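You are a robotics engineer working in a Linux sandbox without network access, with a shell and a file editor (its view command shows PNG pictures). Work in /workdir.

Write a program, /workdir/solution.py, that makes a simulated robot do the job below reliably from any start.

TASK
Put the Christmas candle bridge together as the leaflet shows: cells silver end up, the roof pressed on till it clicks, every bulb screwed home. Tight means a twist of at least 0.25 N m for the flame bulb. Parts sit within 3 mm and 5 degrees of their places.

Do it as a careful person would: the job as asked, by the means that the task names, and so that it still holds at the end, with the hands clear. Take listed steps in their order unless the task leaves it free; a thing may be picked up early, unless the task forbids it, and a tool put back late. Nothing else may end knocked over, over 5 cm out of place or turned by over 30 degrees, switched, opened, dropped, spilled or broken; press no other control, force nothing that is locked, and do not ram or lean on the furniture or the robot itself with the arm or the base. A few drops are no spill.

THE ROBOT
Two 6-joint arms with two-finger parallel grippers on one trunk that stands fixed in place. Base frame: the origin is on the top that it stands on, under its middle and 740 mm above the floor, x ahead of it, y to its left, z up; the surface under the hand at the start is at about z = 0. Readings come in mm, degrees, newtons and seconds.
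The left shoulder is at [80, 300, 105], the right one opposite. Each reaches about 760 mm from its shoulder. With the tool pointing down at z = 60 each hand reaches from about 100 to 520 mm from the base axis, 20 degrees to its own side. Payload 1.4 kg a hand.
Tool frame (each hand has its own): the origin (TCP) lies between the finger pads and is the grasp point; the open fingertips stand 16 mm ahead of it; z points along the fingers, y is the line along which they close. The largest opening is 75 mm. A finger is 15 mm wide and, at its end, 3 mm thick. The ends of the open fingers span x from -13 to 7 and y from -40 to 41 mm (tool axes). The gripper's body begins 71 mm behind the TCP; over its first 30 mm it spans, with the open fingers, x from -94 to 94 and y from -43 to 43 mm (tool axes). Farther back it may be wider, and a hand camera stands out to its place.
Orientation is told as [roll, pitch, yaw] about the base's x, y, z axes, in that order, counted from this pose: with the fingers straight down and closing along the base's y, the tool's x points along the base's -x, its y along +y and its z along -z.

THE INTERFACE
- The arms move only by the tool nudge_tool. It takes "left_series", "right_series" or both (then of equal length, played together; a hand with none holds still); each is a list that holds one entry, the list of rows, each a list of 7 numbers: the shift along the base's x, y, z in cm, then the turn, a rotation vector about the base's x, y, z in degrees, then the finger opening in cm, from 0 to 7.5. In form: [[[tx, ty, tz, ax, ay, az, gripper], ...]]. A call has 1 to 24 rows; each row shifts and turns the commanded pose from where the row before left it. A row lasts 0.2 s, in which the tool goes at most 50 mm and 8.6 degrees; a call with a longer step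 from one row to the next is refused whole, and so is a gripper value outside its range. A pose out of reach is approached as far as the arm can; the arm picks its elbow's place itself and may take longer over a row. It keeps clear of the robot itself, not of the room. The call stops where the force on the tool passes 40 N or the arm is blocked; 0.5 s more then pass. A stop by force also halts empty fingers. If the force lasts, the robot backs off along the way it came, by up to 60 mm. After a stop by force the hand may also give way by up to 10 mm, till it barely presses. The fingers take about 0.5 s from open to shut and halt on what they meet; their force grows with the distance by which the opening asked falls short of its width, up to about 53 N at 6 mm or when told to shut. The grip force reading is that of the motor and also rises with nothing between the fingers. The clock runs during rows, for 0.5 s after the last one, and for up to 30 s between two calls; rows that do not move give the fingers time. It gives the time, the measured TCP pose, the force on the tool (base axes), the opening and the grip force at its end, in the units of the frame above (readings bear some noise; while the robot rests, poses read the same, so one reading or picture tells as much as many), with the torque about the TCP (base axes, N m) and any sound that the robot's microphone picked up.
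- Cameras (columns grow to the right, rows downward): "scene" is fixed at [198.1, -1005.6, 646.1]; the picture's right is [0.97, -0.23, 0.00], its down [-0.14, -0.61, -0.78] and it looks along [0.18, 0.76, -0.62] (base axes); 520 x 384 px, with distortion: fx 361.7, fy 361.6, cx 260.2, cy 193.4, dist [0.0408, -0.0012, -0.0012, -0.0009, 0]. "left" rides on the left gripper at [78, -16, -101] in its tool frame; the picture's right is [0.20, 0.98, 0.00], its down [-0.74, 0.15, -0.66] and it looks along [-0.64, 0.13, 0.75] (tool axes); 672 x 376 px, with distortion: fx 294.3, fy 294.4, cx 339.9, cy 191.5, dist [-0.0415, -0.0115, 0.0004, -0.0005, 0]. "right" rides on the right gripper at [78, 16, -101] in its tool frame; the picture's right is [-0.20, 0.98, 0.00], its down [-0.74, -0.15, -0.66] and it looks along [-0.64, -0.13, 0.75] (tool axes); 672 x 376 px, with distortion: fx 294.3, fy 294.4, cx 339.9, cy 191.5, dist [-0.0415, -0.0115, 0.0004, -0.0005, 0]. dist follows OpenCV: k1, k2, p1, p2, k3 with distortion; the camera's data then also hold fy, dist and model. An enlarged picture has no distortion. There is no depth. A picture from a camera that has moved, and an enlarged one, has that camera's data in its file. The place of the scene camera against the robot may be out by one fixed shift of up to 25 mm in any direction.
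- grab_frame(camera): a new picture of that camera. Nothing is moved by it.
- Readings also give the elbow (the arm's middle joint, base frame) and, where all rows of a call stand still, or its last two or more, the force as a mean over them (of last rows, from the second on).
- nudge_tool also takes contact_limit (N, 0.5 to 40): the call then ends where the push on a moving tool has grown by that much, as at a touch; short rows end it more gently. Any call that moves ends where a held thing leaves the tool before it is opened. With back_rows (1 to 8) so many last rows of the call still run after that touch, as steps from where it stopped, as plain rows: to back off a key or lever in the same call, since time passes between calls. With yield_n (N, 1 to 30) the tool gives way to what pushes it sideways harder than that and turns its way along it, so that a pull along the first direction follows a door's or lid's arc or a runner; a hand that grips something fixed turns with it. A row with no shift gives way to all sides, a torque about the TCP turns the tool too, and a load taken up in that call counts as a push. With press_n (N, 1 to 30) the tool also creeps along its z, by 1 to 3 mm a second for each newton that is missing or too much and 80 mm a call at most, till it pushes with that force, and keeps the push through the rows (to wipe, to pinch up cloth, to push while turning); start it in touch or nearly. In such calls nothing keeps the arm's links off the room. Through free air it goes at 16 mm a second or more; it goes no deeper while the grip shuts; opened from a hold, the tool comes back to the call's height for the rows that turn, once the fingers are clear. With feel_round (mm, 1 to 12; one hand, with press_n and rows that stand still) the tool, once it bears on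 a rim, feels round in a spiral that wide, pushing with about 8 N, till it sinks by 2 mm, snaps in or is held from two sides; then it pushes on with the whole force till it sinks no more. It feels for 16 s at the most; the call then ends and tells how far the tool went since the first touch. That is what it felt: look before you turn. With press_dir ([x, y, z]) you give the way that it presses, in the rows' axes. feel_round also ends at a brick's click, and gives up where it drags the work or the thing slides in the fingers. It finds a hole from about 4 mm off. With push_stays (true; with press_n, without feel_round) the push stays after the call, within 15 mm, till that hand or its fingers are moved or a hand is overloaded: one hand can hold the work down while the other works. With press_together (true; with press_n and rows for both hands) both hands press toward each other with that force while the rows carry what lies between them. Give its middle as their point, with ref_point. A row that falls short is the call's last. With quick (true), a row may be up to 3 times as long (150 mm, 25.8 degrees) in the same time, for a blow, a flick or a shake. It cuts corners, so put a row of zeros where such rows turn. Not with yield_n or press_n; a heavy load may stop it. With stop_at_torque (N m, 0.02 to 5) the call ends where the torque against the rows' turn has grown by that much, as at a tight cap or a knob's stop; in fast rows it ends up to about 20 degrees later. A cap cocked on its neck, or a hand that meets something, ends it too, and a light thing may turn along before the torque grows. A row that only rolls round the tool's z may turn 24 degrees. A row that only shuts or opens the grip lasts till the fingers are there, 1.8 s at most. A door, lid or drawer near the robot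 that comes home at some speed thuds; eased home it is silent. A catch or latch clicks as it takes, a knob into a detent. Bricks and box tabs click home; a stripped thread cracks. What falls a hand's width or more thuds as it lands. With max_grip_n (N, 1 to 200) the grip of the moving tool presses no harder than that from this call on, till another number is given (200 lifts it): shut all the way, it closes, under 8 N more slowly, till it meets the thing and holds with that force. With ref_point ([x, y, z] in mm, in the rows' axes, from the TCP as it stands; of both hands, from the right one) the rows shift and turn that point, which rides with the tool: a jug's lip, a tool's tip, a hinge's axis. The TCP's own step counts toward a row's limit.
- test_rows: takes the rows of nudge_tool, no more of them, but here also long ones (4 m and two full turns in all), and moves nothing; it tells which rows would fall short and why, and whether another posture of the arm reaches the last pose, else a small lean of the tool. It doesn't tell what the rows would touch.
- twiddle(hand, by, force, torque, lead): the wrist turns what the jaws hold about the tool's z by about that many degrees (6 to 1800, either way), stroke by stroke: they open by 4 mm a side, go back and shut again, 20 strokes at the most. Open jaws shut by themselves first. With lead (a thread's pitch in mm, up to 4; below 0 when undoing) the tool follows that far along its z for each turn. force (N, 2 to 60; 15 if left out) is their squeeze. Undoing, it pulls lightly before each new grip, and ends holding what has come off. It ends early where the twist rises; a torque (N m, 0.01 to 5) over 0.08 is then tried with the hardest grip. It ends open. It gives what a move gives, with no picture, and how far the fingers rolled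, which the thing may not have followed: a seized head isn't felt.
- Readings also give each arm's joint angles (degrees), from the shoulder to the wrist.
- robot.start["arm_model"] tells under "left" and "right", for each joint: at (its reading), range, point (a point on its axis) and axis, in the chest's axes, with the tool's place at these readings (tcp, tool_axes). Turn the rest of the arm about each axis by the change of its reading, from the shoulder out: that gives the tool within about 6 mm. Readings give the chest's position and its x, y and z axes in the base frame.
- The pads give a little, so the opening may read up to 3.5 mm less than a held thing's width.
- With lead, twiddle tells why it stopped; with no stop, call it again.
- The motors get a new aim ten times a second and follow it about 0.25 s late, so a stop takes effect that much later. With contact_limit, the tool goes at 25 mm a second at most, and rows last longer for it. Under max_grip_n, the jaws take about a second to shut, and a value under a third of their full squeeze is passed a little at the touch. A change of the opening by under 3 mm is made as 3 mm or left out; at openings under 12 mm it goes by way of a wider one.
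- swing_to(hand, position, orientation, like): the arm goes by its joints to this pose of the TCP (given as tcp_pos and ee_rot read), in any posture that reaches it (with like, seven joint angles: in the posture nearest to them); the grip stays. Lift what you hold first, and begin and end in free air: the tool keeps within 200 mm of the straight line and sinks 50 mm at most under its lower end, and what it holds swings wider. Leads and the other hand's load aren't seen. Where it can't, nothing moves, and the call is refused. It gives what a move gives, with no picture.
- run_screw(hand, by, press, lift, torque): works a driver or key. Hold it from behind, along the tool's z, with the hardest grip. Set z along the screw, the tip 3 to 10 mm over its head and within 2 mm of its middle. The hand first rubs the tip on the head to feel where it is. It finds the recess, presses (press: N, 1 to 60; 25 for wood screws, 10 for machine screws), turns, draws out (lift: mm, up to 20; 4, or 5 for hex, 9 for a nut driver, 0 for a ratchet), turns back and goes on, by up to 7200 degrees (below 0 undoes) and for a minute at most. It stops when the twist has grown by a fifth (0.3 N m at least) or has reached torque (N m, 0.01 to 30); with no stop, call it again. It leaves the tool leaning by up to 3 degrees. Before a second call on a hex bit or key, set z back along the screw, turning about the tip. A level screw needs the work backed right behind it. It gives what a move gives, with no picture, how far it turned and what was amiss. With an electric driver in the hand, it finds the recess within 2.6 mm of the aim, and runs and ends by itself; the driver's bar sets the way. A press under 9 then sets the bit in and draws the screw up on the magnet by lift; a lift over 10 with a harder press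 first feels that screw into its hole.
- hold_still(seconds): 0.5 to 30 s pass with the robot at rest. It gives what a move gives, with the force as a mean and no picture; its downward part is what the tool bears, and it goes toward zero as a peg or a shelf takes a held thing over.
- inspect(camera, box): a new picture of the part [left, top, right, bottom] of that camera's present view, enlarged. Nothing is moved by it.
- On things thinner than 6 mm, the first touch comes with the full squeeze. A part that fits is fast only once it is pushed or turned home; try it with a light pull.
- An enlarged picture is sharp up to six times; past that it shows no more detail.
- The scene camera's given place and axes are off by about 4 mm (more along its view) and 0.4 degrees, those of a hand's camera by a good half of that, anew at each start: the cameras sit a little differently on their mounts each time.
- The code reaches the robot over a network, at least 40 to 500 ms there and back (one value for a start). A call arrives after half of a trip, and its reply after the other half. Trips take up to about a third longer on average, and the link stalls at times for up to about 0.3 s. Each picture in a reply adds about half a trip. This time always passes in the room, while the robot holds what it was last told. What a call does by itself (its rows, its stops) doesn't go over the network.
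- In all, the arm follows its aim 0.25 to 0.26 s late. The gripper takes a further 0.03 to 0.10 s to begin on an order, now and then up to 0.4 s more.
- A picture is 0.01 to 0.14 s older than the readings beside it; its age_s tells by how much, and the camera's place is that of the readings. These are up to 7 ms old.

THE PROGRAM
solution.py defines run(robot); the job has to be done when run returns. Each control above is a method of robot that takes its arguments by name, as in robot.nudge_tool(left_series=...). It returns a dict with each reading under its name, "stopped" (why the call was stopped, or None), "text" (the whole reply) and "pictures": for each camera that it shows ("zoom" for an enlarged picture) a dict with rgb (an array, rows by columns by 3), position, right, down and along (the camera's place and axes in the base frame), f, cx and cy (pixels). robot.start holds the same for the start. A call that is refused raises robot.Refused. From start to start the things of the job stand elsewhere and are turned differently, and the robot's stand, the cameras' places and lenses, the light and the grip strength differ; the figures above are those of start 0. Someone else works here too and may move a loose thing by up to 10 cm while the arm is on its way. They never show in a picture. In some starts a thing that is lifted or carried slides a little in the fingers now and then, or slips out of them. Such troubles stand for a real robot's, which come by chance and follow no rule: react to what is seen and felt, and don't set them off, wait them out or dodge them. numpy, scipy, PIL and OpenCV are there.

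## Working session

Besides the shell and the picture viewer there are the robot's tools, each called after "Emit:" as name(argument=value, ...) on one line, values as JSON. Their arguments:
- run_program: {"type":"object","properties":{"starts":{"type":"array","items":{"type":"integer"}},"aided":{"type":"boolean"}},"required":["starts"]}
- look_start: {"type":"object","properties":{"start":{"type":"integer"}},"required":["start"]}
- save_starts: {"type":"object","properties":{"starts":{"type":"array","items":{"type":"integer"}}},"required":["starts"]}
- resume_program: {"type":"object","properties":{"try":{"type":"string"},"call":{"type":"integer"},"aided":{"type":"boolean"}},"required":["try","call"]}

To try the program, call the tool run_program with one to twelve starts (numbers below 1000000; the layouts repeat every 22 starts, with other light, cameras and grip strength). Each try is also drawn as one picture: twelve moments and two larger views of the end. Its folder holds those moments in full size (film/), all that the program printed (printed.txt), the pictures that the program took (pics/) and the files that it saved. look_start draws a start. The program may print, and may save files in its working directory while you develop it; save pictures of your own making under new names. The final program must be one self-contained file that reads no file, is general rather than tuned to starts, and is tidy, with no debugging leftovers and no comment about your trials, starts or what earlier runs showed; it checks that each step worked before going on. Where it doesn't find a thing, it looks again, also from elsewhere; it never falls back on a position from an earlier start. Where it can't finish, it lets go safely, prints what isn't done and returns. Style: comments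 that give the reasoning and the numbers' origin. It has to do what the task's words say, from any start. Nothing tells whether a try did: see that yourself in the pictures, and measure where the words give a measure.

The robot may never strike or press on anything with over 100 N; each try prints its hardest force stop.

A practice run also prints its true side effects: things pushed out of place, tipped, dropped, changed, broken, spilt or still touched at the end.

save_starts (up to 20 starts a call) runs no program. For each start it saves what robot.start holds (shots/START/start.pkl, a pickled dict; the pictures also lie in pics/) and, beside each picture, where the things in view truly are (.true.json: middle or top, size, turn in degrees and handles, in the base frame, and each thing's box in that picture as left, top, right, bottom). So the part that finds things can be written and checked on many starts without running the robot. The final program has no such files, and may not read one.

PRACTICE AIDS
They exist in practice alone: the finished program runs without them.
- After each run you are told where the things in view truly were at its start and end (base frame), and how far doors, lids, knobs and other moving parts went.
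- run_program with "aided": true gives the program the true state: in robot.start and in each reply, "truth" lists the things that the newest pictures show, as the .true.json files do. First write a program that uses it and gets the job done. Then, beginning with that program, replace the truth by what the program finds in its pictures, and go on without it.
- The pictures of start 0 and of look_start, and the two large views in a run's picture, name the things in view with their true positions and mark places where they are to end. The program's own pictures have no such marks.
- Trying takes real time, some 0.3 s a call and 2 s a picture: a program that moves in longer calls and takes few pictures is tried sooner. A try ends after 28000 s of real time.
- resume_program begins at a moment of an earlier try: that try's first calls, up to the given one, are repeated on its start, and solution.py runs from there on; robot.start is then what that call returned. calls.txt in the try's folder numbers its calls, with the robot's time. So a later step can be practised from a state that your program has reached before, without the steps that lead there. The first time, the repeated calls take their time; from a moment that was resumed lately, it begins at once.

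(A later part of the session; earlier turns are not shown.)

```bash
cd /workdir && cat src/e_room.py src/f_move.py
```

```text
# ---------------------------------------------------------------- keeping clear

def balls_between(a, b, radius, count):
    return np.c_[np.linspace(a, b, count), np.full(count, radius)]


def hand_balls(sign, opening):
    """The gripper as balls (x, y, z, radius) in the tool's axes; small and close at the tips, where room is tight."""
    balls = []
    for z, count in ((14.5, 3), (8, 3), (1, 4), (-6, 5), (-13, 5), (-22, 5), (-33, 4), (-45, 4), (-58, 4)):
        r = np.interp(-z, -FINGER[:, 0], FINGER[:, 4]) / 2
        far = max(-7 - 0.8 * (16 - z), -30) - 1.3 * max(-13 - z, 0)
        for y in (opening / 2 + r, -opening / 2 - r):
            balls.append(balls_between((7 - r, y, z), (far + r, y, z), r, count))
    for x in (-78, -52, -26, -2):
        balls.append(balls_between((x, -30, -85), (x, 30, -85), 15, 4))
    balls.append(balls_between((-44, 0, -112), (-44, 0, -166), 38, 3))
    balls.append(balls_between((5, 6 * sign, -115), (66, 14 * sign, -112), 10, 4))
    balls.append([(84, 16 * sign, -108, 18)])
    return np.vstack(balls)


def arm_balls(points, axes):
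    """Upper arm, forearm and wrist as balls; the forearm leaves the elbow 60 mm to one side."""
    _, shoulder, elbow, wrist, centre, _ = np.moveaxis(points, -2, 0)
    along, across = unit(wrist - elbow), cross(unit(wrist - elbow), axes[..., 2, :])
    bend = elbow + 14.3 * along + 58.3 * across
    spans = ((shoulder, elbow, (0.5, 0.67, 0.83, 1)), (bend, wrist, (0, 0.17, 0.33, 0.5, 0.67, 0.83, 1)), (wrist, centre, (0.5,)),
             (centre, centre + 45 * cross(unit(centre - wrist), axes[..., 3, :]), (1,)))
    X = np.stack([a + s * (b - a) for a, b, shares in spans for s in shares], -2)
    return X, np.array([44.0, 44, 44, 52, 48] + [40] * 8)


class Room:
    """What one arm has to keep clear of: the table's top, and prisms with rounded edges (T, half sizes, radius).

    Its hand also stays above the height `floor`."""

    def __init__(self, arm, prisms, floor=0.0):
        self.arm, self.prisms, self.floor = arm, [], floor
        for T, half, radius in prisms:
            extent = np.abs(T[:3, :3]) @ (half + (radius, radius, 0))
            self.prisms.append((inv(T), half, radius, T[:3, 3] - extent, T[:3, 3] + extent))

    def distances(self, X, radii, far=30.0):
        """For each set of balls in the stack X, how far it is from each prism, counted up to `far`."""
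        sets, radii = len(X), np.tile(radii, len(X))
        X = X.reshape(-1, 3)
        found = np.full((sets, len(self.prisms)), far)
        low, high = X.T - radii - far, X.T + radii + far
        all_low, all_high = low.min(1), high.max(1)
        for k, (M, half, radius, lo, hi) in enumerate(self.prisms):
            if (all_low > hi).any() or (all_high < lo).any():
                continue
            near = np.flatnonzero((low[2] < hi[2]) & (low[0] < hi[0]) & (high[0] > lo[0]) & (low[1] < hi[1]) & (high[1] > lo[1]))
            out = np.abs(apply(M, X[near])) - half
            side, end = np.hypot(np.maximum(out[:, 0], 0), np.maximum(out[:, 1], 0)) - radius, out[:, 2]
            d = np.full(len(X), far)
            d[near] = np.hypot(np.maximum(side, 0), np.maximum(end, 0)) + np.minimum(np.maximum(side, end), 0) - radii[near]
            found[:, k] = d.reshape(sets, -1).min(1)
        return found

    def clearances(self, Q, balls):
        """For each posture, how far the arm and the balls on its tool are from each prism, from itself, and last from the floor.

        What is far from the fingertips is less exactly known and modelled, so it is counted up to 5 mm larger."""
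        eye, points, axes = self.arm.links(Q)
        X = apply(eye @ self.arm.tcp, balls[:, :3])
        radii = balls[:, 3] + np.clip((-balls[:, 2] - 20) / 15, 0, 5)
        links, thick = arm_balls(points, axes)
        own = np.linalg.norm(X[:, ::4, None] - links[:, None, :4], axis=-1) - radii[::4, None] - thick[:4]
        return np.c_[self.distances(np.concatenate([X, links], 1), np.r_[radii, thick]), own.min((1, 2)),
                     (links[..., 2] - thick).min(1), (X[..., 2] - radii).min(1) - self.floor]

    def clearance(self, Q, balls):
        return self.clearances(Q, balls).min(1) if len(Q) else np.zeros(0)


LEVERS = np.array([450.0, 450, 350, 260, 210, 130])  # about how far the hand's outermost part goes for a radian


def length(dq):
    return np.linalg.norm(dq * LEVERS, axis=-1)


def find_route(room, start, goal, balls, rng, margin=14.0):
    """Corners of a free way in joint space, or None. Two trees grow toward each other, then corners are cut."""
    ends = np.array([start, goal])
    tight = room.clearances(ends, balls) - 1  # what is close at either end may be left or neared along a slope

    def free_share(a, b):
        count = int(length(b - a) / 9) + 2
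        Q = np.linspace(a, b, count)
        need = np.minimum((tight + 0.12 * length(Q[:, None] - ends)[..., None]).min(1), margin)
        hit = np.flatnonzero((room.clearances(Q, balls) < need).any(1))
        return 1.0 if len(hit) == 0 else max(hit[0] - 2, 0) / count

    def grow(tree, toward, most):
        k = int(np.argmin(length(np.array([q for q, _ in tree]) - toward)))
        a = tree[k][0]
        b = a + (toward - a) * min(1.0, most / max(length(toward - a), 1e-6))
        share = free_share(a, b)
        if share > 0:
            tree.append((a + share * (b - a), k))
        return share

    def branch(tree):
        k, way = len(tree) - 1, []
        while k is not None:
            way.append(tree[k][0])
            k = tree[k][1]
        return way

    if free_share(start, goal) == 1:
        return [start, goal]
    trees, limits = ([(start, None)], [(goal, None)]), room.arm.limits + np.radians([4, -4])
    for turn in range(700):
        mine, other = trees[turn % 2], trees[1 - turn % 2]
        # Samples lie between the ends, with the arm drawn back and up, and spread wider as the search goes on.
        sample = start + rng.random(6) * (goal - start) - rng.random() * np.radians([0, 30, 10, 0, 0, 0])
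        sample = np.clip(sample + rng.normal(size=6) * (0.15 + turn / 400), *limits.T)
        if grow(mine, sample, 250) > 0 and grow(other, mine[-1][0], 9e3) == 1:
            break
    else:
        return None
    way = branch(trees[0])[::-1] + branch(trees[1])[1:]
    for _ in range(25):
        i, j = np.sort(rng.choice(len(way) - 1, 2))
        a, b = (way[k] + rng.random() * (way[k + 1] - way[k]) for k in (i, j))
        if i < j and free_share(a, b) == 1:
            way = way[:i + 1] + [a, b] + way[j + 1:]
    corners, i = [start], 0
    while i < len(way) - 1:
        i = next(j for j in range(len(way) - 1, i, -1) if j == i + 1 or free_share(way[i], way[j]) == 1)
        corners.append(way[i])
    return corners


# ---------------------------------------------------------------- moving an arm

class Trouble(Exception):
    """A step did not work; the job looks at where things are now and goes on from there."""


class Hand(Arm):
    """An arm that moves. Its angles q are those of the links: the motors' readings with the gears' play taken out."""
    # Both measured by stepping each joint to and fro: a motor stays this far behind its aim, and a link behind its motor.
    STICK = np.radians([0.1, 0.2, 0.05, 0.55, 0.5, 0.5])
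    PLAY = np.radians([0.13, 0.13, 0.13, 0.09, 0.09, 0.1])

    def __init__(self, robot, hand, belief):
        super().__init__(robot.start, hand)
        self.robot, self.belief, self.reply = robot, belief, robot.start
        belief.add(self, np.diag(self.DOUBT ** 2))
        self.aim, self.motors, self.flank = read_pose(robot.start, hand), self.q, np.zeros(6)
        self.opening, self.load, self.parking = 75.0, None, None
        self.first_picture = Picture(robot.start["pictures"][hand])

    def reading(self, name):
        return np.array(self.reply[f"{self.hand}_{name}"], float)

    def lens(self, pic=None, opening=None):
        """A picture told where it was taken from and where the fingers are in it; or a stand-in, to see what one would show."""
        pic = pic or self.first_picture
        pic.T = self.eye()
        own = fingers(self.reading("finger_gap") if opening is None else opening) + CARRIAGE
        pic.covered = pic.grown(pic.paint(pic.blank(), own, self.tool()), 2)
        return pic

    def play(self, q, flank):
        """A link lags the way its motor last went, unless its weight holds it against one flank."""
        return self.PLAY * np.clip(self.terms(q)[3] / 0.15 - flank, -1, 1)

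    def send(self, aims, still=2, **options):
        """Play one row for each aim, then rows at rest. Returns why the arm stopped, or None."""
        steps = [gap(A, B) for A, B in zip([self.aim] + aims, aims)] + [np.zeros(6)] * still
        rows = [[*(s[:3] / 10), *np.degrees(s[3:]), float(self.opening) / 10] for s in steps]
        for i in range(0, len(rows), 24):
            self.reply = self.robot.nudge_tool(**{self.hand + "_series": [rows[i:i + 24]]}, **options)
            self.note(aims[i:i + 24])
            if self.reply["stopped"]:
                return self.reply["stopped"]
        return None

    def note(self, aims):
        now = read_pose(self.reply, self.hand)
        motors = self.inverse(now)
        if self.reply["stopped"]:
            aims, self.aim = [], now
        way = [motors]
        if aims:
            self.aim = aims[-1]
            way = self.inverse(np.array(aims))
            way = way + (motors - way[-1]) * np.linspace(0, 1, len(way) + 1)[1:, None]
        for q in way:
            self.flank = np.clip(self.flank + (q - self.motors) / self.PLAY, -1, 1)
            self.motors = q
        self.belief.arrive(self, motors + self.play(motors, self.flank))

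    def aims_for(self, Q, keep_lag=False):
        """The poses to command so that the links pass through Q: each joint is led by what friction and play take."""
        lag = self.inverse(self.aim) - self.motors
        lead = np.clip(lag / self.STICK, -1, 1)
        extra, flank, last, aims = (lag - lead * self.STICK) * keep_lag, self.flank, self.q, []
        for q in Q:
            lead = np.clip(lead + (q - last) / (0.03 * DEG), -1, 1)
            flank = np.clip(flank + (q - last) / (0.03 * DEG), -1, 1)
            aims.append(self.forward(q - self.play(q, flank) + lead * self.STICK + extra))
            last = q
        return aims

    def follow(self, Q, speed=45.0, still=2, keep_lag=False, **options):
        """Go along the postures Q at `speed` mm a row at most, easing in and out of the corners."""
        way = np.vstack([self.q, Q])
        way = way[np.r_[True, length(np.diff(way, axis=0)) > 1e-6]]
        if len(way) < 2:
            return None
        at = np.r_[0, np.cumsum(length(np.diff(way, axis=0)))]
        heads = unit(np.diff(way, axis=0) * LEVERS)
        corners = at[np.r_[True, (heads[1:] * heads[:-1]).sum(1) < 0.94, True]]
        fine = np.linspace(0, at[-1], int(at[-1] / 4) + 3)
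        T = self.forward(np.array([np.interp(fine, at, x) for x in way.T]).T)
        shift = np.linalg.norm(np.diff(T[:, :3, 3], axis=0), axis=1)
        turn = np.linalg.norm(np.diff(T[:, :3, :3], axis=0), axis=(1, 2)) / math.sqrt(2)
        eased = np.sqrt(15 ** 2 + 50 * np.abs(fine[1:, None] - corners).min(1))
        # A row may be 50 mm and 8.6 degrees; the rest is left for the lead against friction.
        rows = np.r_[0, np.cumsum(np.max([shift / min(speed, 42), turn / (6.5 * DEG), np.diff(fine) / eased], 0))]
        marks = np.interp(np.linspace(0, rows[-1], math.ceil(rows[-1]) + 1)[1:], rows, fine)
        aims = self.aims_for(np.array([np.interp(marks, at, x) for x in way.T]).T, keep_lag)
        return self.send(in_short_steps(self.aim, aims), still, **options)

    def line(self, start, goal, step=6.0):
        """The postures along a straight way of the tool, without its beginning."""
        move = gap(start, goal)
        count = math.ceil(max(norm(move[:3]) / step, norm(move[3:]) / (3 * DEG), 1))
        return self.solve(np.array([moved(start, move * s) for s in np.arange(1, count + 1) / count]))

    def settle(self, goal, within=0.5, point=(0, 0, 0), tries=4):
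        """Correct until that point of the tool is where the goal puts it; every move is off by about 0.4 mm anew."""
        for _ in range(tries):
            if norm(apply(goal, point) - apply(self.tool(), point)) < within:
                return True
            if self.follow(self.solve(goal)[None], keep_lag=True):
                break
        return norm(apply(goal, point) - apply(self.tool(), point)) < within

    def set_opening(self, opening, force=200, rows=3):
        self.opening = opening
        self.send([], rows, max_grip_n=force)

    def balls(self, opening=None):
        """The hand and its load as balls in the tool's axes."""
        balls = hand_balls(self.sign, self.reading("finger_gap") if opening is None else opening)
        return balls if self.load is None else np.vstack([balls, self.load.kind.balls_at(self.load.grip)])

    def prisms(self, q):
        """This arm in the posture q, as an obstacle to the other."""
        eye, points, axes = self.links(q)
        links = [(pose(c), np.array([0, 0, 44.0]), 44.0) for c in arm_balls(points, axes)[0]]
        return links + [(eye @ self.tcp @ T, half, r) for T, half, r in (slab((-94, -62, -200), (100, 62, -50)),
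                                                                       slab((-60, -50, -50), (30, 50, 30)))]


def in_short_steps(start, aims):
    """The same aims, with more put between wherever a step would be too long for one row."""
    short = []
    for aim in aims:
        step = gap(start, aim)
        count = int(max(norm(step[:3]) / 49, norm(step[3:]) / (8.4 * DEG))) + 1
        short += [moved(start, step * k / count) for k in range(1, count)] + [aim]
        start = aim
    return short
```

```bash
cd /workdir && cat src/g_scene.py
```

```text
# ---------------------------------------------------------------- keeping track of what is where

class Scene:
    """The things on the table, kept up to date from the hands' pictures."""
    CELL_SIZE = 6.0  # of the floor map

    def __init__(self, robot):
        self.robot, self.belief = robot, Belief()
        self.hands = [Hand(robot, name, self.belief) for name in HANDS]
        self.gains = {name: balance(data) for name, data in robot.start["pictures"].items()}
        self.things, self.bridge, self.leaflet, self.site = [], None, None, None

    def loose(self, kind):
        """The things of this kind that wait on the table and were seen often enough to be sure of, best seen first."""
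        return sorted((t for t in self.things if t.kind is kind and t.sightings >= 3 and t.place is None and not t.holder),
                      key=lambda t: -t.sightings)

    def placed(self):
        return [t for t in self.things if t.place is not None]

    def where(self, thing):
        if thing.holder:
            return thing.holder.tool() @ thing.grip
        return thing.T if thing.place is None else self.bridge.T @ thing.place

    def forget(self, thing):
        if thing in self.things:
            self.things.remove(thing)
        self.belief.remove(thing)

    def picture(self, hand, data, opening=None):
        return hand.lens(Picture(data, self.gains[hand.hand]), opening)

    def others(self, pic, thing):
        """What may hide part of the thing."""
        eye, found = pic.T[:3, 3], []
        ray = apply(self.where(thing), thing.kind.centre) - eye
        for other in self.things + [self.leaflet] * bool(self.leaflet):
            T = self.where(other)
            to = apply(T, other.kind.centre) - eye
            if other is not thing and norm(to - ray * np.clip(to @ ray / (ray @ ray), 0, 1)) < other.kind.radius + thing.kind.radius:
                found.append((other.kind.pieces, T))
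        return found

    def fit(self, pic, thing, S, begin=None):
        """Fit the thing's edges, searching as far as the covariance S lets its corners stray."""
        T, kind = self.where(thing), thing.kind
        scale = pic.scale(T[:3, 3])
        stray = math.sqrt(np.trace(S[:3, :3]) / 2 + np.trace(S[3:, 3:]) * kind.radius ** 2 / 3) * min(scale, 5.0)
        reach = np.clip(2 + 2 * stray, 3, 16) if begin is None else np.clip(0.13 * kind.radius * min(scale, 5.0), 4, 16)
        reaches = np.geomspace(reach, 2, 2 + int(reach / 4.5)).round().astype(int)
        return fit_edges([(pic, self.others(pic, thing))], kind.pieces, T, S, reaches, begin)

    def colours(self, pic, thing, T):
        """Of the pixels where its body should show at T: the shares in its own colour and in the table's, and their number."""
        mask = cv2.erode(pic.paint(pic.blank(), thing.kind.body, T), np.ones((3, 3), np.uint8))
        v, u = np.nonzero(mask & (pic.covered == 0))
        step = 1 + len(u) // 150
        v, u = v[::step], u[::step]
        rays, depth = pic.rays(np.c_[u, v]), np.full((2, len(u)), np.inf)
        for pieces, S in [(thing.kind.pieces, T), *self.others(pic, thing)]:
            for s in pieces:
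                if isinstance(s, Solid):
                    row = int(S is not T or s not in thing.kind.body)
                    depth[row] = np.minimum(depth[row], s.entry(apply(inv(S), pic.T[:3, 3]), rays @ S[:3, :3]))
        v, u = v[depth[0] < depth[1]], u[depth[0] < depth[1]]
        if len(u) == 0:
            return 0.0, 0.0, 0
        return pic.shades[thing.kind.shade][v, u].mean(), pic.shades["table"][v, u].mean(), len(u) * step

    def track(self, hand, pic, thing, begin=None):
        """Look for a thing where it should be. True if it is there, False if it is not, None if the picture cannot tell."""
        H, S = self.belief.seen_from(hand, thing)
        fit = self.fit(pic, thing, S, begin)
        own, table, count = self.colours(pic, thing, fit.T)
        step = gap(thing.T, fit.T)
        if fit.hits >= 10 and fit.share > 0.55 and own > 0.35 and step @ np.linalg.solve(S, step) < 40:
            self.belief.absorb(H, S, step, fit.info)
            pic.T = hand.eye()
            thing.sightings, thing.misses = thing.sightings + 1, 0
            self.snap(thing)
            return True
        own, table, count = self.colours(pic, thing, thing.T)
        return False if count > 40 and (table > 0.5 or own < 0.2 * (thing.kind is not CELL)) else None

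    def snap(self, thing):
        """Once a thing's height and tilt are plain, and they are those of a rest, it is taken to rest exactly so."""
        doubt = self.belief.doubt(thing)
        if not 0.3 ** 2 < doubt[2, 2] < 1.6 ** 2 or thing.sightings < 3:
            return
        for rest, _ in thing.kind.rests:
            up = thing.T[:3, :3] @ rest[2, :3]
            centre = apply(thing.T, thing.kind.centre)
            T = turned(thing.T, rotvec(turn_between(up, EZ)), centre)
            drop = T[2, 3] - rest[2, 3]
            if angle(up, EZ) < 5 * DEG and abs(drop) < 2.6:
                self.belief.pin(None, thing, shifted(T, -drop * EZ), spread((300, 300, 0.25), (0.3, 0.3, 60)))

    def add(self, kind, T):
        thing = Thing(kind, T)
        self.belief.add(thing, first_doubt(kind, T))
        self.things.append(thing)
        return thing

    def on_the_table(self, pic, X):
        """Whether a thing could stand at X and be seen there."""
        eye, p, M = pic.T[:3, 3], apply(inv(self.site), X), inv(self.leaflet.T)
        return ((TABLE[0] < p[:2]).all() and (p[:2] < TABLE[1]).all() and norm(X - eye) < 750 and norm(X[:2]) > 60
                and not any((np.abs(X - hand.base[:3, 3])[:2] < (42, 108)).all() for hand in self.hands)
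                and not LEAFLET.pieces[0].hides(apply(M, eye), apply(M, X[None]))[0])

    def explained(self, pic, missed=(), colours=None):
        """The pixels on known things, or on their pieces of these colours."""
        mask = pic.blank()
        for thing in self.things:
            if thing not in missed:
                pic.paint(mask, [s for s in thing.kind.pieces if not colours or s.colour in colours], self.where(thing))
        return pic.grown(mask, 2) > 0

    def discover(self, hand, pic, missed):
        """Find things in the holders' seats, and in the patches of colour that no known thing explains."""
        for thing in [t for t in self.things if t.kind.seats and t not in missed]:
            for kind, at in thing.kind.seats:
                T = thing.T @ pose(at)
                if (not any(norm(self.where(t)[:3, 3] - T[:3, 3]) < 15 for t in self.things if t.kind is kind and t not in missed)
                        and self.colours(pic, Thing(kind, T), T)[0] > 0.3):
                    self.admit(hand, pic, [(kind, T)], missed)
        paper = pic.paint(pic.blank(), LEAFLET.pieces, self.leaflet.T) > 0
        for shade, kinds, alike in (("wood", HOLDERS, ("wood", "yellow")), ("white", [SLEEVE], ("white", "silver")),
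                                    ("gold", [DISH, BULB], ("yellow",)), ("warm", [DISH, BULB], ("wood", "yellow")),
                                    ("green", [CELL], ("green",)), ("dark", [ROOF], None)):
            patches = pic.shades[shade] & ~self.explained(pic, missed, alike) & (pic.covered == 0)
            votes = np.where(patches, 1, np.where(self.explained(pic, missed) | (pic.covered > 0), -0.2, -1)).astype(np.float32)
            _, _, stats, centres = cv2.connectedComponentsWithStats(pic.grown(pic.grown(patches & ~(paper & (shade != "green")), -1), 1))
            for (_, _, w, h, area), uv in zip(stats[1:], centres[1:]):
                X = pic.on_level(uv, 15)
                fitting = [k for k in kinds if 0.2 < area / pic.scale(X) ** 2 / k.face < (6 if k in PARTS else 2.2)]
                if fitting and self.on_the_table(pic, X):
                    matches = [(score, k, T) for k in fitting for T, score in match_outline(pic, k, votes, uv, max(w, h) / 2)]
                    self.admit(hand, pic, [m[1:] for m in sorted(matches, key=lambda m: -m[0])[:3] if m[0] > 0.45], missed)

    def admit(self, hand, pic, matches, missed):
        """Take the match whose edges bear it out best for a new thing; it replaces one that was not found there."""
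        things, best, best_share = self.things, None, 0.68
        self.things = [t for t in things if t not in missed]
        for kind, T in matches:
            if pic.shows(pic.project(apply(T, kind.inside))).mean() > 0.85:
                trial = Thing(kind, T)
                fit = self.fit(pic, trial, first_doubt(kind, T), T)
                own, _, count = self.colours(pic, trial, fit.T)
                pure = own > (0.35 if kind is CELL else 0.62)  # a cell is so slim that its surroundings bleed into it
                if fit.hits >= 12 and fit.share > best_share and pure and count > 8 and abs(fit.T[2, 3] - T[2, 3]) < 22:
                    best, best_share = (kind, T, fit.T), fit.share
        self.things = things
        if best:
            kind, T, fitted = best
            for old in [t for t in missed if t in things and t.kind.shade == kind.shade]:
                if norm(apply(old.T, old.kind.centre) - apply(fitted, kind.centre)) < 0.8 * max(kind.radius, old.kind.radius):
                    self.forget(old)
            thing = self.add(kind, T)
            if not self.track(hand, pic, thing, fitted):
                self.forget(thing)

    def track_bridge(self, hand, pic):
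        if pic.shows(pic.project(apply(self.bridge.T, STEPS))).sum() < 2 and pic.shades["red"].mean() < 0.04:
            return None
        seen = self.track(hand, pic, self.bridge)
        if not seen and pic.f < 1.2 * HAND_FOCUS:
            T, score = find_bridge(pic)
            if score > 0.5:
                seen = self.track(hand, pic, self.bridge, T)
        return seen

    def study(self, hand, pic):
        """Take in a picture. Returns the things that it shows."""
        seen = [self.bridge] if self.track_bridge(hand, pic) else []
        if self.leaflet is None:
            return seen
        missed = []
        for thing in sorted(self.things, key=lambda t: -t.sightings):
            centre = apply(thing.T, thing.kind.centre)
            if thing is self.bridge or thing.holder or thing.place is not None or norm(centre - pic.T[:3, 3]) > 750:
                continue
            if not pic.shows(pic.project(apply(thing.T, thing.kind.inside))).any():
                continue
            found = self.track(hand, pic, thing)
            (seen if found else missed).append(thing)
            thing.misses += found is False
        if pic.f < 1.2 * HAND_FOCUS:
            before = set(self.things)
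            self.discover(hand, pic, missed)
            seen += [t for t in self.things if t not in before]
        for thing in missed:
            if thing.misses > (thing.sightings > 2):
                self.forget(thing)
        # Where two entries have run together, the smaller or less seen one was the other thing, or a part of it.
        seen.sort(key=lambda t: (-t.kind.radius, -t.sightings))
        for k, thing in enumerate(seen):
            core = apply(thing.T, thing.kind.pieces[0].centre * (0.5 if thing.kind in HOLDERS else 1))
            if any(t.kind.shade == thing.kind.shade and t.kind.pieces[0].distance(apply(inv(t.T), core)) < -2 for t in seen[:k]):
                self.forget(thing)
        return [t for t in seen if t in self.things]

    def find_leaflet(self, pics):
        """Lay the pictures on the table's plane; the leaflet's front edge is where the table gives way to paper."""
        xs, ys = (np.arange(lo, hi, self.CELL_SIZE) for lo, hi in TABLE.T)
        X = apply(self.site, np.stack(np.meshgrid(xs, ys, [0.0], indexing="ij"), -1)[:, :, 0])
        table, paper = np.zeros((2, len(xs), len(ys)))
        for pic in pics:
            uv = pic.project(X)
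            ok = pic.shows(uv) & (np.linalg.norm(X - pic.T[:3, 3], axis=-1) < 750)
            u, v = np.round(uv[ok]).astype(int).T
            table[ok] += pic.shades["table"][v, u]
            paper[ok] += pic.shades["white"][v, u]
        votes = np.clip(paper, 0, 1) - np.clip(table, 0, 2)
        best, best_score = None, -9e9
        x, y = np.meshgrid(np.arange(-12, 13) * self.CELL_SIZE, np.arange(-44, 45) * self.CELL_SIZE, indexing="ij")
        for yaw in np.arange(-14, 15, 2) * DEG:
            ahead, aside = x * math.cos(yaw) + y * math.sin(yaw), np.abs(y * math.cos(yaw) - x * math.sin(yaw))
            stencil = 1.5 * ((0 < ahead) & (ahead < 30) & (aside < 212)) - 0.5 * ((np.abs(ahead) < 30) & (aside < 250))
            _, score, _, (j, i) = cv2.minMaxLoc(cv2.filter2D(votes, -1, stencil, borderType=cv2.BORDER_CONSTANT))
            if score > best_score:
                best, best_score = self.site @ on_table(xs[i], ys[j], yaw), score
        self.leaflet = Thing(LEAFLET, best)
        self.floor_map = table, paper, best_score


def first_doubt(kind, T):
    """How far a match may be off. Parts may stand on something or lean against it; round ones need no roll."""
    if kind not in PARTS:
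        return spread((60, 60, 0.05), (0.02, 0.02, 10))
    tilt = 3 if T[2, 2] > 0.9 else 14
    return spread((40, 40, 7 if kind is SLEEVE else 4), 0) + spread(0, (tilt, tilt, 10 if kind is ROOF else 0.01), T[:3, :3])


def find_bridge(pic):
    """The bridge's pose from one picture alone, and its score."""
    red = pic.shades["red"]
    # Bare table speaks against the bridge; anything else may be an arm in front of it.
    votes = np.where(red, 1, np.where(pic.shades["table"], -1, -0.3)).astype(np.float32) * (pic.covered == 0)
    _, _, stats, centres = cv2.connectedComponentsWithStats(pic.grown(red, 1))
    found = [(None, 0.0)]
    for k in 1 + np.argsort(-stats[1:, cv2.CC_STAT_AREA])[:2]:
        X = pic.on_level(centres[k], 30)
        if norm(X[:2]) < 900 and stats[k, cv2.CC_STAT_AREA] > 0.12 * BRIDGE.face * pic.scale(X) ** 2:
            found += match_outline(pic, BRIDGE, votes, centres[k], 60 * pic.scale(X))
    return max(found, key=lambda f: f[1])
```

```bash
cd /workdir && cat src/h_crew.py tmp/rec.py tmp/rs.py tmp/surv.py dev.py build.sh
```

```text
# ---------------------------------------------------------------- moving about and looking round

class Crew(Scene):
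    """Both arms at the table: one works while the other keeps out of the way."""
    CRUISE = 75.0  # between two jobs a hand stays above this height: a sleeve on a peg reaches to 74 mm

    def __init__(self, robot):
        super().__init__(robot)
        self.rng, self.album, self.parked = np.random.default_rng(0), [], set()
        self.grid = self.wants = None
        self.perches = {hand: self.lookouts(hand) for hand in self.hands}

    def room(self, hand, without=(), floor=0.0, now=False):
        """The obstacles for one arm, with the other arm where it is parked, or where it is `now`."""
        fixed = [rod(55, (0, 0, 0), (0, 0, 110)), rod(32, (0, 0, 60), (-250, 0, 500))]  # the mast between the arms
        for arm in self.hands:
            foot = arm.base[:3, 3] * (1, 1, 0)
            fixed += [rod(50, foot, foot + 140 * EZ), slab(foot - (40, 106, 0), foot + (40, 106, 22))]
            if arm is not hand and (now or arm.parking is not None):
                fixed += arm.prisms(arm.q if now else arm.parking)
        behind = [slab((TABLE[1, 0], -1500, 0), (900, 1500, 1500))]
        if self.leaflet is None:
            behind.append(slab((120, -690, 0), (900, 250, 300)))  # wherever behind the bridge it may stand
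        fixed += [(self.site @ T, half, r) for T, half, r in behind]
        for thing in self.things + [self.leaflet] * bool(self.leaflet):
            if thing not in without and not thing.holder:
                fixed += [(self.where(thing) @ T, half, r) for T, half, r in thing.kind.prisms]
        return Room(hand, fixed, floor)

    def go(self, hand, q, floor=CRUISE, still=3, speed=45.0):
        """Bring an arm to the posture q by a free way."""
        way = find_route(self.room(hand, floor=floor, now=True), hand.q, q, hand.balls(), self.rng)
        if way is None and floor > 0:
            way = find_route(self.room(hand, now=True), hand.q, q, hand.balls(), self.rng)
        if way is None:
            raise Trouble("no free way")
        self.parked.discard(hand)
        stop = hand.follow(np.array(way[1:]), speed, still)
        if stop:
            raise Trouble(f"the {hand.hand} arm was stopped on its way: {stop}")

    def find_parking(self, hand):
        """A raised posture that is turned outward as far as there is room, with the elbow over the arm's own foot."""
        Q = np.radians([(turn, back, 80 - back, 80, 90, 0) for back in (0, -15, -30) for turn in (-75, -95, -55, -115, -35, -135)])
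        hand.parking = Q[np.argmax(np.minimum(self.room(hand).clearance(Q, hand.balls(75)), 22))]

    def park(self, hand):
        if hand not in self.parked:
            self.go(hand, hand.parking, still=0)
            self.parked.add(hand)

    def use(self, hand):
        for other in self.hands:
            if other is not hand:
                self.park(other)

    def look(self, hand):
        """Take a picture and learn from it. Returns the things seen."""
        data = self.robot.grab_frame(camera=hand.hand)["pictures"][hand.hand]
        pic = self.picture(hand, data)
        seen = self.study(hand, pic)
        if self.leaflet is None:
            self.album.append((hand, hand.q, hand.reading("finger_gap"), data))
        else:
            self.tick_off(pic)
        return seen

    def enlarged(self, hand, X, size):
        """A picture of what lies within `size` mm of the points X."""
        whole = hand.lens()
        uv = whole.project(np.atleast_2d(X))
        half = np.ptp(uv, axis=0) / 2 + size * whole.scale(np.atleast_2d(X)[0])
        half = np.clip(max(half[0] / whole.w, half[1] / whole.h), 0.09, 0.41) * np.array([whole.w, whole.h])
        middle = np.clip((uv.min(0) + uv.max(0)) / 2, half + 1, (whole.w, whole.h) - half - 1)
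        box = [int(a) for a in (*(middle - half), *(middle + half))]
        return self.picture(hand, self.robot.inspect(camera=hand.hand, box=box)["pictures"]["zoom"])

    def measure_fingers(self, hand):
        """Find the fingertips in the first pictures: the camera sits some 2 mm differently on its mount each time."""
        views = []
        for *_, data in [entry for entry in self.album if entry[0] is hand]:
            pic = Picture(data, self.gains[hand.hand])
            pic.T = pose()
            pic.covered[int(pic.c[1] + 0.34 * pic.f):] = 1  # farther back the fingers' shape is only roughly modelled
            views.append((pic, []))
        fit = fit_edges(views, fingers(hand.reading("finger_gap")), hand.tcp, spread(2, 0.15), (12, 8, 5, 3, 2))
        if fit.share > 0.5:
            hand.tcp = fit.T

    def table_points(self):
        """Points spread over the part of the table that an arm can reach."""
        grid = np.stack(np.meshgrid(*(np.arange(lo + 15, hi, 30.0) for lo, hi in TABLE.T), [10.0]), -1).reshape(-1, 3)
        X = apply(self.site, grid)
        keep = np.min([np.linalg.norm(X - hand.foot, axis=1) for hand in self.hands], 0) < 760
        if self.leaflet:
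            keep &= LEAFLET.pieces[0].distance(apply(inv(self.leaflet.T), X)) > 0
        return X[keep]

    def lookouts(self, hand):
        """Postures, but for the first joint, in which the camera looks down from 270 to 480 mm; few of all postures do."""
        Q = np.radians(self.rng.uniform((0, -45, 45, 35, 40, -112), (0, 40, 130, 84, 140, 112), (25000, 6)))
        eye = hand.forward(Q) @ hand.camera
        return Q[(eye[:, 2, 2] < -0.72) & (eye[:, 2, 3] > 270) & (eye[:, 2, 3] < 480)]

    def best_view(self, hand, X, wants, floor, with_bridge=False):
        """The posture that shows most of the wanted points X at little travel: it, its worth, and how well each point shows."""
        Q = self.rng.choice(self.perches[hand], 900)
        Q[:, 0] = np.radians(self.rng.uniform(-115, 115, len(Q)))
        eye, lens = hand.eye(Q), hand.lens()
        keep = (eye @ hand.tcp)[:, 2, 3] > floor + 35

        def showing(eyes, points):
            C = apply(inv(eyes), points)
            distance = np.linalg.norm(C, axis=-1)
            return lens.shows(lens.pixels(C), 25) * (distance < 680) * np.minimum((340 / distance) ** 2, 1)

        if with_bridge:
            keep &= (showing(eye, apply(self.bridge.T, STEPS)) > 0).sum(1) >= 4
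        Q, shown = Q[keep][:300], showing(eye[keep][:300], X)
        worth = shown @ wants / (1 + length(Q - hand.q) / 1500) * (length(Q - hand.q) > 60)
        room, order = self.room(hand, floor=floor), np.argsort(-worth)
        for some in (order[i:i + 30] for i in range(0, len(order), 30)):
            for k in some[room.clearance(Q[some], hand.balls()) > 25]:
                return Q[k], worth[k], shown[k]
        return None, 0.0, None

    def tick_off(self, pic):
        """Lower the wish to look again at the points of the table that this picture shows bare or explained."""
        uv = pic.project(self.grid)
        ok = pic.shows(uv, 10)
        u, v = np.round(uv[ok]).astype(int).T
        odd = pic.grown(pic.grown(~(pic.shades["table"] | self.explained(pic)), -1), 10)
        near = np.minimum((420 / np.linalg.norm(self.grid[ok] - pic.T[:3, 3], axis=1)) ** 2, 1)
        self.wants[ok] *= 1 - near * np.where(odd[v, u], 0.15, 0.85)

    def search(self, done, near=None, most=40):
        """Look over the table from ever new places, first round the point `near`, until done() holds."""
        if near is not None:
            self.wants = 0.02 + (np.linalg.norm(self.grid - near, axis=1) < 150)
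        for _ in range(most):
            if done():
                break
            # A thing that was seen only once or twice counts for as much as a hand's breadth of unseen table.
            unsure = [apply(t.T, t.kind.centre) for t in self.things if t.sightings < 3]
            X, wants = np.vstack([self.grid, *unsure]), np.r_[self.wants, np.full(len(unsure), 12 * self.wants.max())]
            views = {hand: self.best_view(hand, X, wants, 130) for hand in self.hands}
            hand = max(views, key=lambda h: views[h][1] * (0.5 if h in self.parked else 1))
            q, _, shown = views[hand]
            if q is not None:
                self.use(hand)
                self.go(hand, q, 110)
                self.look(hand)
                self.wants *= 1 - 0.3 * shown[:len(self.grid)]
        return done()

    def rise(self):
        """Lift both hands blindly. They start at the top of what they reach with the fingers down, so they also lean outward."""
        for hand in self.hands:
            T, outward = hand.aim, rot(EZ * hand.sign * hand.q[0])
            hand.send([turned(shifted(T, 12 * k * EZ), outward @ EY * -3.2 * k * DEG, T[:3, 3] + 12 * k * EZ) for k in range(1, 11)], 0)

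    def spot_bridge(self):
        """Look from high up until the bridge is found. These postures are drawn back and turned inward, so nothing is near."""
        for hand in self.hands[::-1]:
            home = hand.q
            for turn in (22, 45, 0):
                hand.follow(np.radians([[max(turn, hand.q[0] / DEG * (turn == 0)), -15, 92, 84, 62, 90]]), still=3)
                data = self.robot.grab_frame(camera=hand.hand)["pictures"][hand.hand]
                self.gains[hand.hand] = balance(data)
                pic = self.picture(hand, data)
                T, score = find_bridge(pic)
                if score > 0.33:
                    self.bridge = self.add(BRIDGE, T)
                    if self.track(hand, pic, self.bridge, T):
                        self.site = self.bridge.T
                        return
                    self.forget(self.bridge)
            hand.follow(home[None], still=0)
        raise Trouble("the bridge is nowhere to be seen")

    def survey(self):
        """Calibrate both arms on the bridge, then find everything else."""
        self.rise()
        self.spot_bridge()
        for hand in self.hands:
            self.find_parking(hand)
        X = self.table_points()
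        # The leaflet stands behind the bridge; its front edge has to be seen before anything goes lower.
        wants = 1.0 + 3 * (np.abs(apply(inv(self.site), X)[:, 0] - 100) < 70)
        for hand in self.hands[::-1]:
            self.use(hand)
            for k in range(7):
                q, _, shown = self.best_view(hand, X, wants, 215, with_bridge=k < 5)
                if q is not None:
                    self.go(hand, q, 190)
                    self.look(hand)
                    wants *= 1 - 0.6 * shown
                if k == 1:
                    self.measure_fingers(hand)
                    hand.set_opening(0, rows=1)  # shut fingers hide less
            self.site = self.bridge.T
        self.review()
        self.search(lambda: all(len(self.loose(kind)) >= kind.count for kind in PARTS))

    def review(self):
        """Go through the first pictures again, now that it is known where they were taken from."""
        now = {hand: hand.q for hand in self.hands}

        def pictures():
            for hand, q, opening, data in self.album:
                self.belief.arrive(hand, q)
                yield hand, self.picture(hand, data, opening)

        self.find_leaflet(pic for _, pic in pictures())
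        self.grid = self.table_points()
        self.wants = np.ones(len(self.grid))
        for hand, pic in pictures():
            self.study(hand, pic)
            self.tick_off(pic)
        for hand, q in now.items():
            self.belief.arrive(hand, q)

# ---- development only: records every call with its reply
import pickle, time, traceback
class Recorder:
    def __init__(s, robot): s.robot=robot; s.start=robot.start; s.Refused=robot.Refused; s.log=[]; s.truth={}; s.take(robot.start)
    def take(s,r):
        for t in r.get('truth',[]): s.truth[t['name'],tuple(t['centre'])]=t
    def __getattr__(s,name):
        def f(**k):
            r=getattr(s.robot,name)(**k); s.take(r); s.log.append((name,k,r,s.state() if 'pictures' in r and r['pictures'] else None)); return r
        return f
    def state(s): return None
    def save(s,**k): pickle.dump(dict(**k,start=s.start,log=s.log,truth=s.truth),open('log.pkl','wb'))
# replays the pictures of a recorded survey
from dev import *
g=load(*ALL); globals().update(g)
from dry import Dummy
from shade import shadeim
def replay(run,upto=999,verbose=False):
    D=pickle.load(open(f'runs/{run}/log.pkl','rb')); R=Dummy(0); R.start=D['start']; c=Crew(R); H={h.hand:h for h in c.hands}; n=0; first={h:0 for h in H}; c.shots=[]
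    for name,k,r,Q in D['log']:
        if name=='nudge_tool':
            for h in c.hands:
                if h.hand+'_series' in k: h.reply=r
        if name!='grab_frame' or k['camera']=='scene': continue
        h=H[k['camera']]; d=r['pictures'][h.hand]
        for o in c.hands: c.belief.arrive(o,Q[o.hand])
        c.shots.append((h,h.q,d,h.reply))
        if c.bridge is None:
            c.gains[h.hand]=balance(d); pic=c.picture(h,d); T,sc=find_bridge(pic)
            if sc>.45:
                c.bridge=c.add(BRIDGE,T)
                if c.track(h,pic,c.bridge,T): c.site=c.bridge.T
                else: c.forget(c.bridge); c.bridge=None
            continue
        R.grab_frame=lambda camera:r; seen=c.look(h); n+=1
        if verbose: print(n,h.hand,[t.kind.name for t in seen])
        first[h.hand]+=1
        if first[h.hand]==2: c.measure_fingers(h)
        if n==D.get('phase1',14):
            c.site=c.bridge.T; c.review()
        if n>=upto: break
    return c,D
def show(c,idx,shade=False,cols=3,scale=.66):
    ims=[]
    for i in idx:
        h,q,d,h.reply=c.shots[i]; c.belief.arrive(h,q); p=c.picture(h,d); ims+=[draw(g,c,p)]+[shadeim(p)]*shade
    sheet(ims,'tmp/a.png',cols,scale,labels=[str(i) for i in idx for _ in range(1+shade)])
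if __name__=='__main__':
    c,D=replay(sys.argv[1],14,True); print(c.gains); show(c,[0,1,3,5,7,8,10,12],True,4,.5)
def crops(c,X,n=6,size=60,shade=True):
    X=np.array(X,float); L=[]
    for i,(h,q,d,r) in enumerate(c.shots):
        h.reply=r; c.belief.arrive(h,q); p=h.lens(); uv=p.project(X)
        if p.shows(uv,25) and apply(inv(p.T),X)[2]>0: L.append((norm(X-p.T[:3,3]),i))
    ims=[]
    for dist,i in sorted(L)[:n]:
        h,q,d,h.reply=c.shots[i]; c.belief.arrive(h,q); p=c.picture(h,d); c.track_bridge(h,p); u,v=p.project(X); w=size*p.scale(X); k=100/w
        M=np.array([[k,0,100-k*u],[0,k,100-k*v]]); a=cv2.warpAffine(draw(g,c,p,3),M@np.diag([1/3,1/3,1]),(200,200)); cv2.putText(a,f'{i} d{dist:.0f}',(2,12),0,.4,(255,255,255))
        ims.append(np.vstack([a,cv2.warpAffine(shadeim(p),M,(200,200),flags=cv2.INTER_NEAREST)]) if shade else a)
    while len(ims)<n: ims.append(np.zeros((200*(1+shade),200,3),np.uint8))
    return np.hstack(ims)
def compare(c,D):
    names={'candle sleeve':SLEEVE,'drip dish':DISH,'flame bulb':BULB,'green cell':CELL,'cottage roof':ROOF}; P=[]
    for (n,x),t in D['truth'].items():
        k=names[n]; m=sorted([(norm(apply(u.T,k.centre)-x),u) for u in c.things if u.kind is k],key=lambda a:a[0])
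        if m and m[0][0]<35: P.append((np.array(x),apply(m[0][1].T,k.centre),m[0][1],t))
        else: print('  MISSING',n,x,t['tilt'])
    A=np.array([p[0] for p in P]); B=np.array([p[1] for p in P]); R=Rotation.align_vectors((A-A.mean(0))*(1,1,0),(B-B.mean(0))*(1,1,0))[0].as_matrix()
    R=rot(EZ*yaw_of(R)); E=(B-B.mean(0)*(1,1,0))@R.T+A.mean(0)*(1,1,0)-A
    print('  median err',np.median(np.linalg.norm(E,axis=1)).round(1),'unconfirmed',[(t.kind.name,t.sightings) for t in c.things if t.sightings<3],'extra',[(t.kind.name,t.sightings,t.T[:3,3].round()) for t in c.things if t.kind in PARTS and not any(t is p[2] for p in P)])
    for e,p in zip(E,P):
        tl=angle(p[2].T[:3,2],EZ)/DEG; dt=min(abs(tl-p[3]['tilt']),abs(180-tl-p[3]['tilt']))
        if norm(e)>3 or dt>4: print('  off',p[3]['name'],p[0],e,round(tl),p[3]['tilt'],p[2].sightings)
    return lambda x:R.T@(np.array(x)-A.mean(0)*(1,1,0))+B.mean(0)*(1,1,0)
def run(robot):
    R=Recorder(robot); c=Crew(R); R.state=lambda:{h.hand:h.q for h in c.hands}
    try:
        c.survey()
    except Exception: traceback.print_exc()
    R.save(phase1=len(c.album))
    print('cpu',round(time.process_time()),'pics',sum(l[0]=='grab_frame' for l in R.log),len(c.album),'leaflet',c.leaflet and round(c.floor_map[2]),c.leaflet and (inv(c.site)@c.leaflet.T)[:2,3].round(),c.leaflet and round(yaw_of(inv(c.site)@c.leaflet.T)/DEG))
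    print({k.name:[t.sightings for t in c.things if t.kind is k] for k in PARTS+HOLDERS})
import sys,pickle,json,glob,os,time,re
import numpy as np, cv2
np.set_printoptions(suppress=True,linewidth=200,precision=2)
from tools import sheet
def load(*names):
    g={}
    exec(compile(''.join(open(f'/workdir/src/{n}.py').read() for n in names),'lib','exec'),g)
    return g
def loadpic(path):
    d=json.load(open(path[:-4]+'.json')); d['rgb']=cv2.cvtColor(cv2.imread(path),cv2.COLOR_BGR2RGB); return d
def overlay(g,pic,items,k=1,others=(),check=True):
    im=cv2.resize(cv2.cvtColor(pic.rgb.clip(0,255).astype(np.uint8),cv2.COLOR_RGB2BGR),None,fx=k,fy=k,interpolation=cv2.INTER_CUBIC)
    for pieces,T in items:
        X,uv,n,o=g['edge_points'](pic,pieces,T,others,4)
        if not len(X): continue
        d,good=g['find_edges'](pic,uv,n,np.array([str(s.colour) for s in pieces])[o],3)
        for p,a,b in zip(uv,d,good):
            cv2.circle(im,tuple(np.round(((p+.5)*k-.5)*8).astype(int).tolist()),8,(0,255,0) if b and abs(a)<1.3 else (255,0,255),-1,shift=3)
    return im
ALL=['a_base','b_track','c_things','d_belief','e_room','f_move','g_scene','h_crew']
def draw(g,c,pic,k=1.0):
    im=cv2.resize(cv2.cvtColor(pic.rgb.clip(0,255).astype(np.uint8),cv2.COLOR_RGB2BGR),None,fx=k,fy=k,interpolation=cv2.INTER_CUBIC)
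    for t in c.things+[c.leaflet]*bool(c.leaflet):
        T=c.where(t); p=None
        for s in t.kind.pieces:
            C=pic.outline(s.corners,T)
            if C is not None:
                p=((pic.pixels(C).clip(-4e3,4e3)+.5)*k-.5); cv2.polylines(im,[np.round(p*8).astype(np.int32)],True,(0,255,0) if t.sightings>2 else (255,0,255),1,cv2.LINE_AA,3)
        if p is not None and t.kind.name not in('bridge','leaflet'): cv2.putText(im,t.kind.name[:6]+str(t.sightings),tuple((p.max(0)).astype(int).tolist()),0,.4,(0,255,255),1,cv2.LINE_AA)
    return im
#!/bin/bash
# usage: build.sh file... -> solution.py
cat "$@" > /workdir/solution.py; python3 -m py_compile /workdir/solution.py
```

View /workdir/start0/pics/000_scene.png

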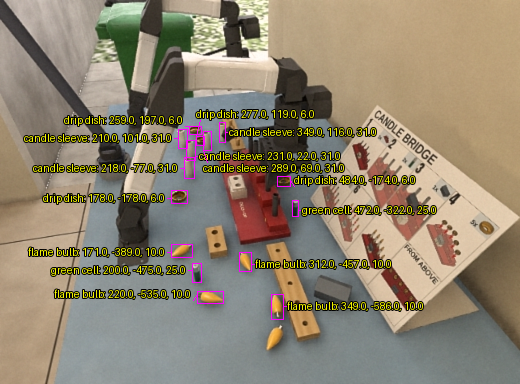

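```bash
cd /workdir && cat truth.py tmp/dry.py tools.py tmp/t2.py; ls runs; ls runs/015_start0; cat shots/0/pics/000_scene.true.json | head -c 1500; df -h . | tail -1
```

```text
import json,glob,sys
for s in range(0,24):
    T={}
    for f in glob.glob(f'shots/{s}/pics/*.true.json'):
        for t in json.load(open(f))['things']:
            T[(t['name'],tuple(t['centre']))]=t
    print('---',s)
    for n in sorted(set(k[0] for k in T)):
        print('  ',n,' '.join(f"({t['centre'][0]:.0f},{t['centre'][1]:.0f},{t['centre'][2]:.0f}"+(f" t{t['tilt']} y{t['yaw']:.0f})" if t['tilt'] else ')') for k,t in T.items() if k[0]==n))
# dry run of solution.py against a kinematic dummy that returns stale pictures: catches plain coding errors
from dev import *
import runpy,copy
from scipy.spatial.transform import Rotation
g=load('a_base')
class Dummy:
    class Refused(Exception): pass
    def __init__(s,n):
        s.start=pickle.load(open(f'/workdir/shots/{n}/start.pkl','rb')); s.r={k:v for k,v in s.start.items() if k!='pictures'}; s.T={h:g['read_pose'](s.start,h) for h in g['HANDS']}; s.n=0
    def nudge_tool(s,**k):
        s.n+=1; s.r=dict(s.r)
        for h in g['HANDS']:
            for row in k.get(h+'_series',[[]])[0]:
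                assert np.isfinite(row).all() and np.linalg.norm(row[:3])<=5 and np.linalg.norm(row[3:6])<=8.6 and 0<=row[6]<=7.5,row
                s.T[h]=g['moved'](s.T[h],np.r_[np.array(row[:3])*10,np.radians(row[3:6])]); s.r[h+'_finger_gap']=row[6]*10
            s.r[h+'_tcp_pos']=s.T[h][:3,3].tolist(); s.r[h+'_ee_rot']=Rotation.from_matrix(s.T[h][:3,:3]@g['DOWN']).as_euler('xyz',degrees=True).tolist()
        return s.r
    def grab_frame(s,camera): return dict(pictures={camera:{**s.start['pictures'][camera],'rgb':s.start['pictures'][camera]['rgb']*0}})
    def inspect(s,camera,box): return dict(pictures={'zoom':s.start['pictures'][camera]})
if __name__=='__main__':
    os.makedirs('/tmp/dry',exist_ok=True); os.chdir('/tmp/dry'); R=Dummy(int(sys.argv[1])); t=time.time(); runpy.run_path('/workdir/solution.py')['run'](R); print(R.n,'calls',time.time()-t)
import cv2, numpy as np, sys
def sheet(paths, out, cols=3, scale=1.0, labels=None):
    ims=[cv2.imread(p) if isinstance(p,str) else p for p in paths]
    h=max(i.shape[0] for i in ims); w=max(i.shape[1] for i in ims)
    rows=(len(ims)+cols-1)//cols
    S=np.zeros((rows*h,cols*w,3),np.uint8)
    for k,i in enumerate(ims):
        i=i.copy()
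        lab=labels[k] if labels else (paths[k] if isinstance(paths[k],str) else str(k))
        cv2.putText(i,str(lab)[-40:],(3,14),0,0.5,(0,0,0),3);cv2.putText(i,str(lab)[-40:],(3,14),0,0.5,(0,255,255),1)
        S[k//cols*h:k//cols*h+i.shape[0],k%cols*w:k%cols*w+i.shape[1]]=i
    if scale!=1: S=cv2.resize(S,None,fx=scale,fy=scale,interpolation=cv2.INTER_AREA if scale<1 else cv2.INTER_CUBIC)
    cv2.imwrite(out,S)
def plot(series,w=300,h=220,title='',dots=True):
    """series: list of (x,y)"""
    im=np.full((h,w,3),255,np.uint8); X=np.concatenate([np.asarray(s[0],float) for s in series]); Y=np.concatenate([np.asarray(s[1],float) for s in series])
    x0,x1,y0,y1=X.min(),X.max()+1e-9,Y.min(),Y.max()+1e-9
    cols=[(200,0,0),(0,140,0),(0,0,220),(0,150,200),(180,0,180),(120,120,0),(0,0,0)]
    f=lambda x,y:np.c_[35+(np.asarray(x)-x0)/(x1-x0)*(w-45),h-20-(np.asarray(y)-y0)/(y1-y0)*(h-40)].astype(np.int32)
    if y0<0<y1: cv2.polylines(im,[f([x0,x1],[0,0])],False,(200,200,200))
    for k,(x,y) in enumerate(series):
        P=f(x,y); cv2.polylines(im,[P],False,cols[k%7],1,cv2.LINE_AA)
        if dots:
            for p in P: cv2.circle(im,tuple(p.tolist()),1,cols[k%7],-1)
    for t,p in((f'{y1:.3g}',(0,28)),(f'{y0:.3g}',(0,h-20)),(f'{x0:.3g}',(35,h-4)),(f'{x1:.3g}',(w-45,h-4)),(title,(90,12))): cv2.putText(im,t,p,0,0.38,(0,0,0),1,cv2.LINE_AA)
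    return im
if __name__=='__main__':
    sheet(sys.argv[4:],sys.argv[1],int(sys.argv[2]),float(sys.argv[3]))

from rs import *
for r in sys.argv[1:]: t=time.time(); c,D=replay(r); print(r,time.time()-t,{k.name:[t.sightings for t in c.things if t.kind is k] for k in PARTS+HOLDERS}); compare(c,D)
002_start1
004_start1
005_start7
006_start1
006_start10
006_start12
006_start20
006_start4
006_start6
007_start16
007_start6
007_start7
008_start20
008_start6
009_start6
009_start7
010_start6
011_start6
012_start0
012_start20
013_start0
013_start20
014_start1
014_start10
014_start20
014_start4
015_start0
015_start11
015_start12
015_start2
015_start3
015_start5
015_start7
015_start8
015_start9
calls.txt
film
film.png
log.pkl
pics
printed.txt
solution.py
{"time_s": 0.0, "things": [{"name": "drip dish", "centre": [259.0, 197.0, 6.0], "size": [42.0, 40.0, 12.0], "yaw": 6.0, "tilt": 0, "foot_top_z": [0.0, 12.0], "box": [189, 126, 201, 134]}, {"name": "candle sleeve", "centre": [231.0, 22.0, 31.0], "size": [22.0, 22.0, 62.0], "yaw": -140.0, "tilt": 0, "foot_top_z": [0.0, 62.0], "box": [186, 140, 195, 160]}, {"name": "drip dish", "centre": [602.0, 72.0, 6.0], "size": [42.0, 40.0, 12.0], "yaw": -150.0, "tilt": 0, "foot_top_z": [0.0, 12.0]}, {"name": "candle sleeve", "centre": [349.0, 116.0, 31.0], "size": [22.0, 22.0, 62.0], "yaw": 28.0, "tilt": 0, "foot_top_z": [0.0, 62.0], "box": [219, 122, 225, 142]}, {"name": "drip dish", "centre": [277.0, 119.0, 6.0], "size": [42.0, 40.0, 12.0], "yaw": -6.0, "tilt": 0, "foot_top_z": [0.0, 12.0], "box": [196, 136, 204, 145]}, {"name": "candle sleeve", "centre": [289.0, 69.0, 31.0], "size": [22.0, 22.0, 62.0], "yaw": 10.0, "tilt": 0, "foot_top_z": [0.0, 62.0], "box": [203, 131, 211, 150]}, {"name": "drip dish", "centre": [178.0, -178.0, 6.0], "size":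 [42.0, 40.0, 12.0], "yaw": 67.0, "tilt": 0, "foot_top_z": [0.0, 12.0], "box": [171, 190, 187, 203]}, {"name": "candle sleeve", "centre": [210.0, 101.0, 31.0], "size": [22.0, 22.0, 62.0], "yaw": 149.0, "tilt": 0, "foot_top_z": [0.0, 62.0], "box": [178, 129, 187, 148]}, {"name": "drip dish", "centre": [484.0, -174.0, 6.0], "size": [42.0, 40.0, 12.0], "yaw": -148.0, "tilt": 0, "foot_top_z": [0.0, 12.0], "box": [277, 176, 290, 186]}, {"name": "candle sl/dev/vda        252G  2.9G   79G   4% /
```

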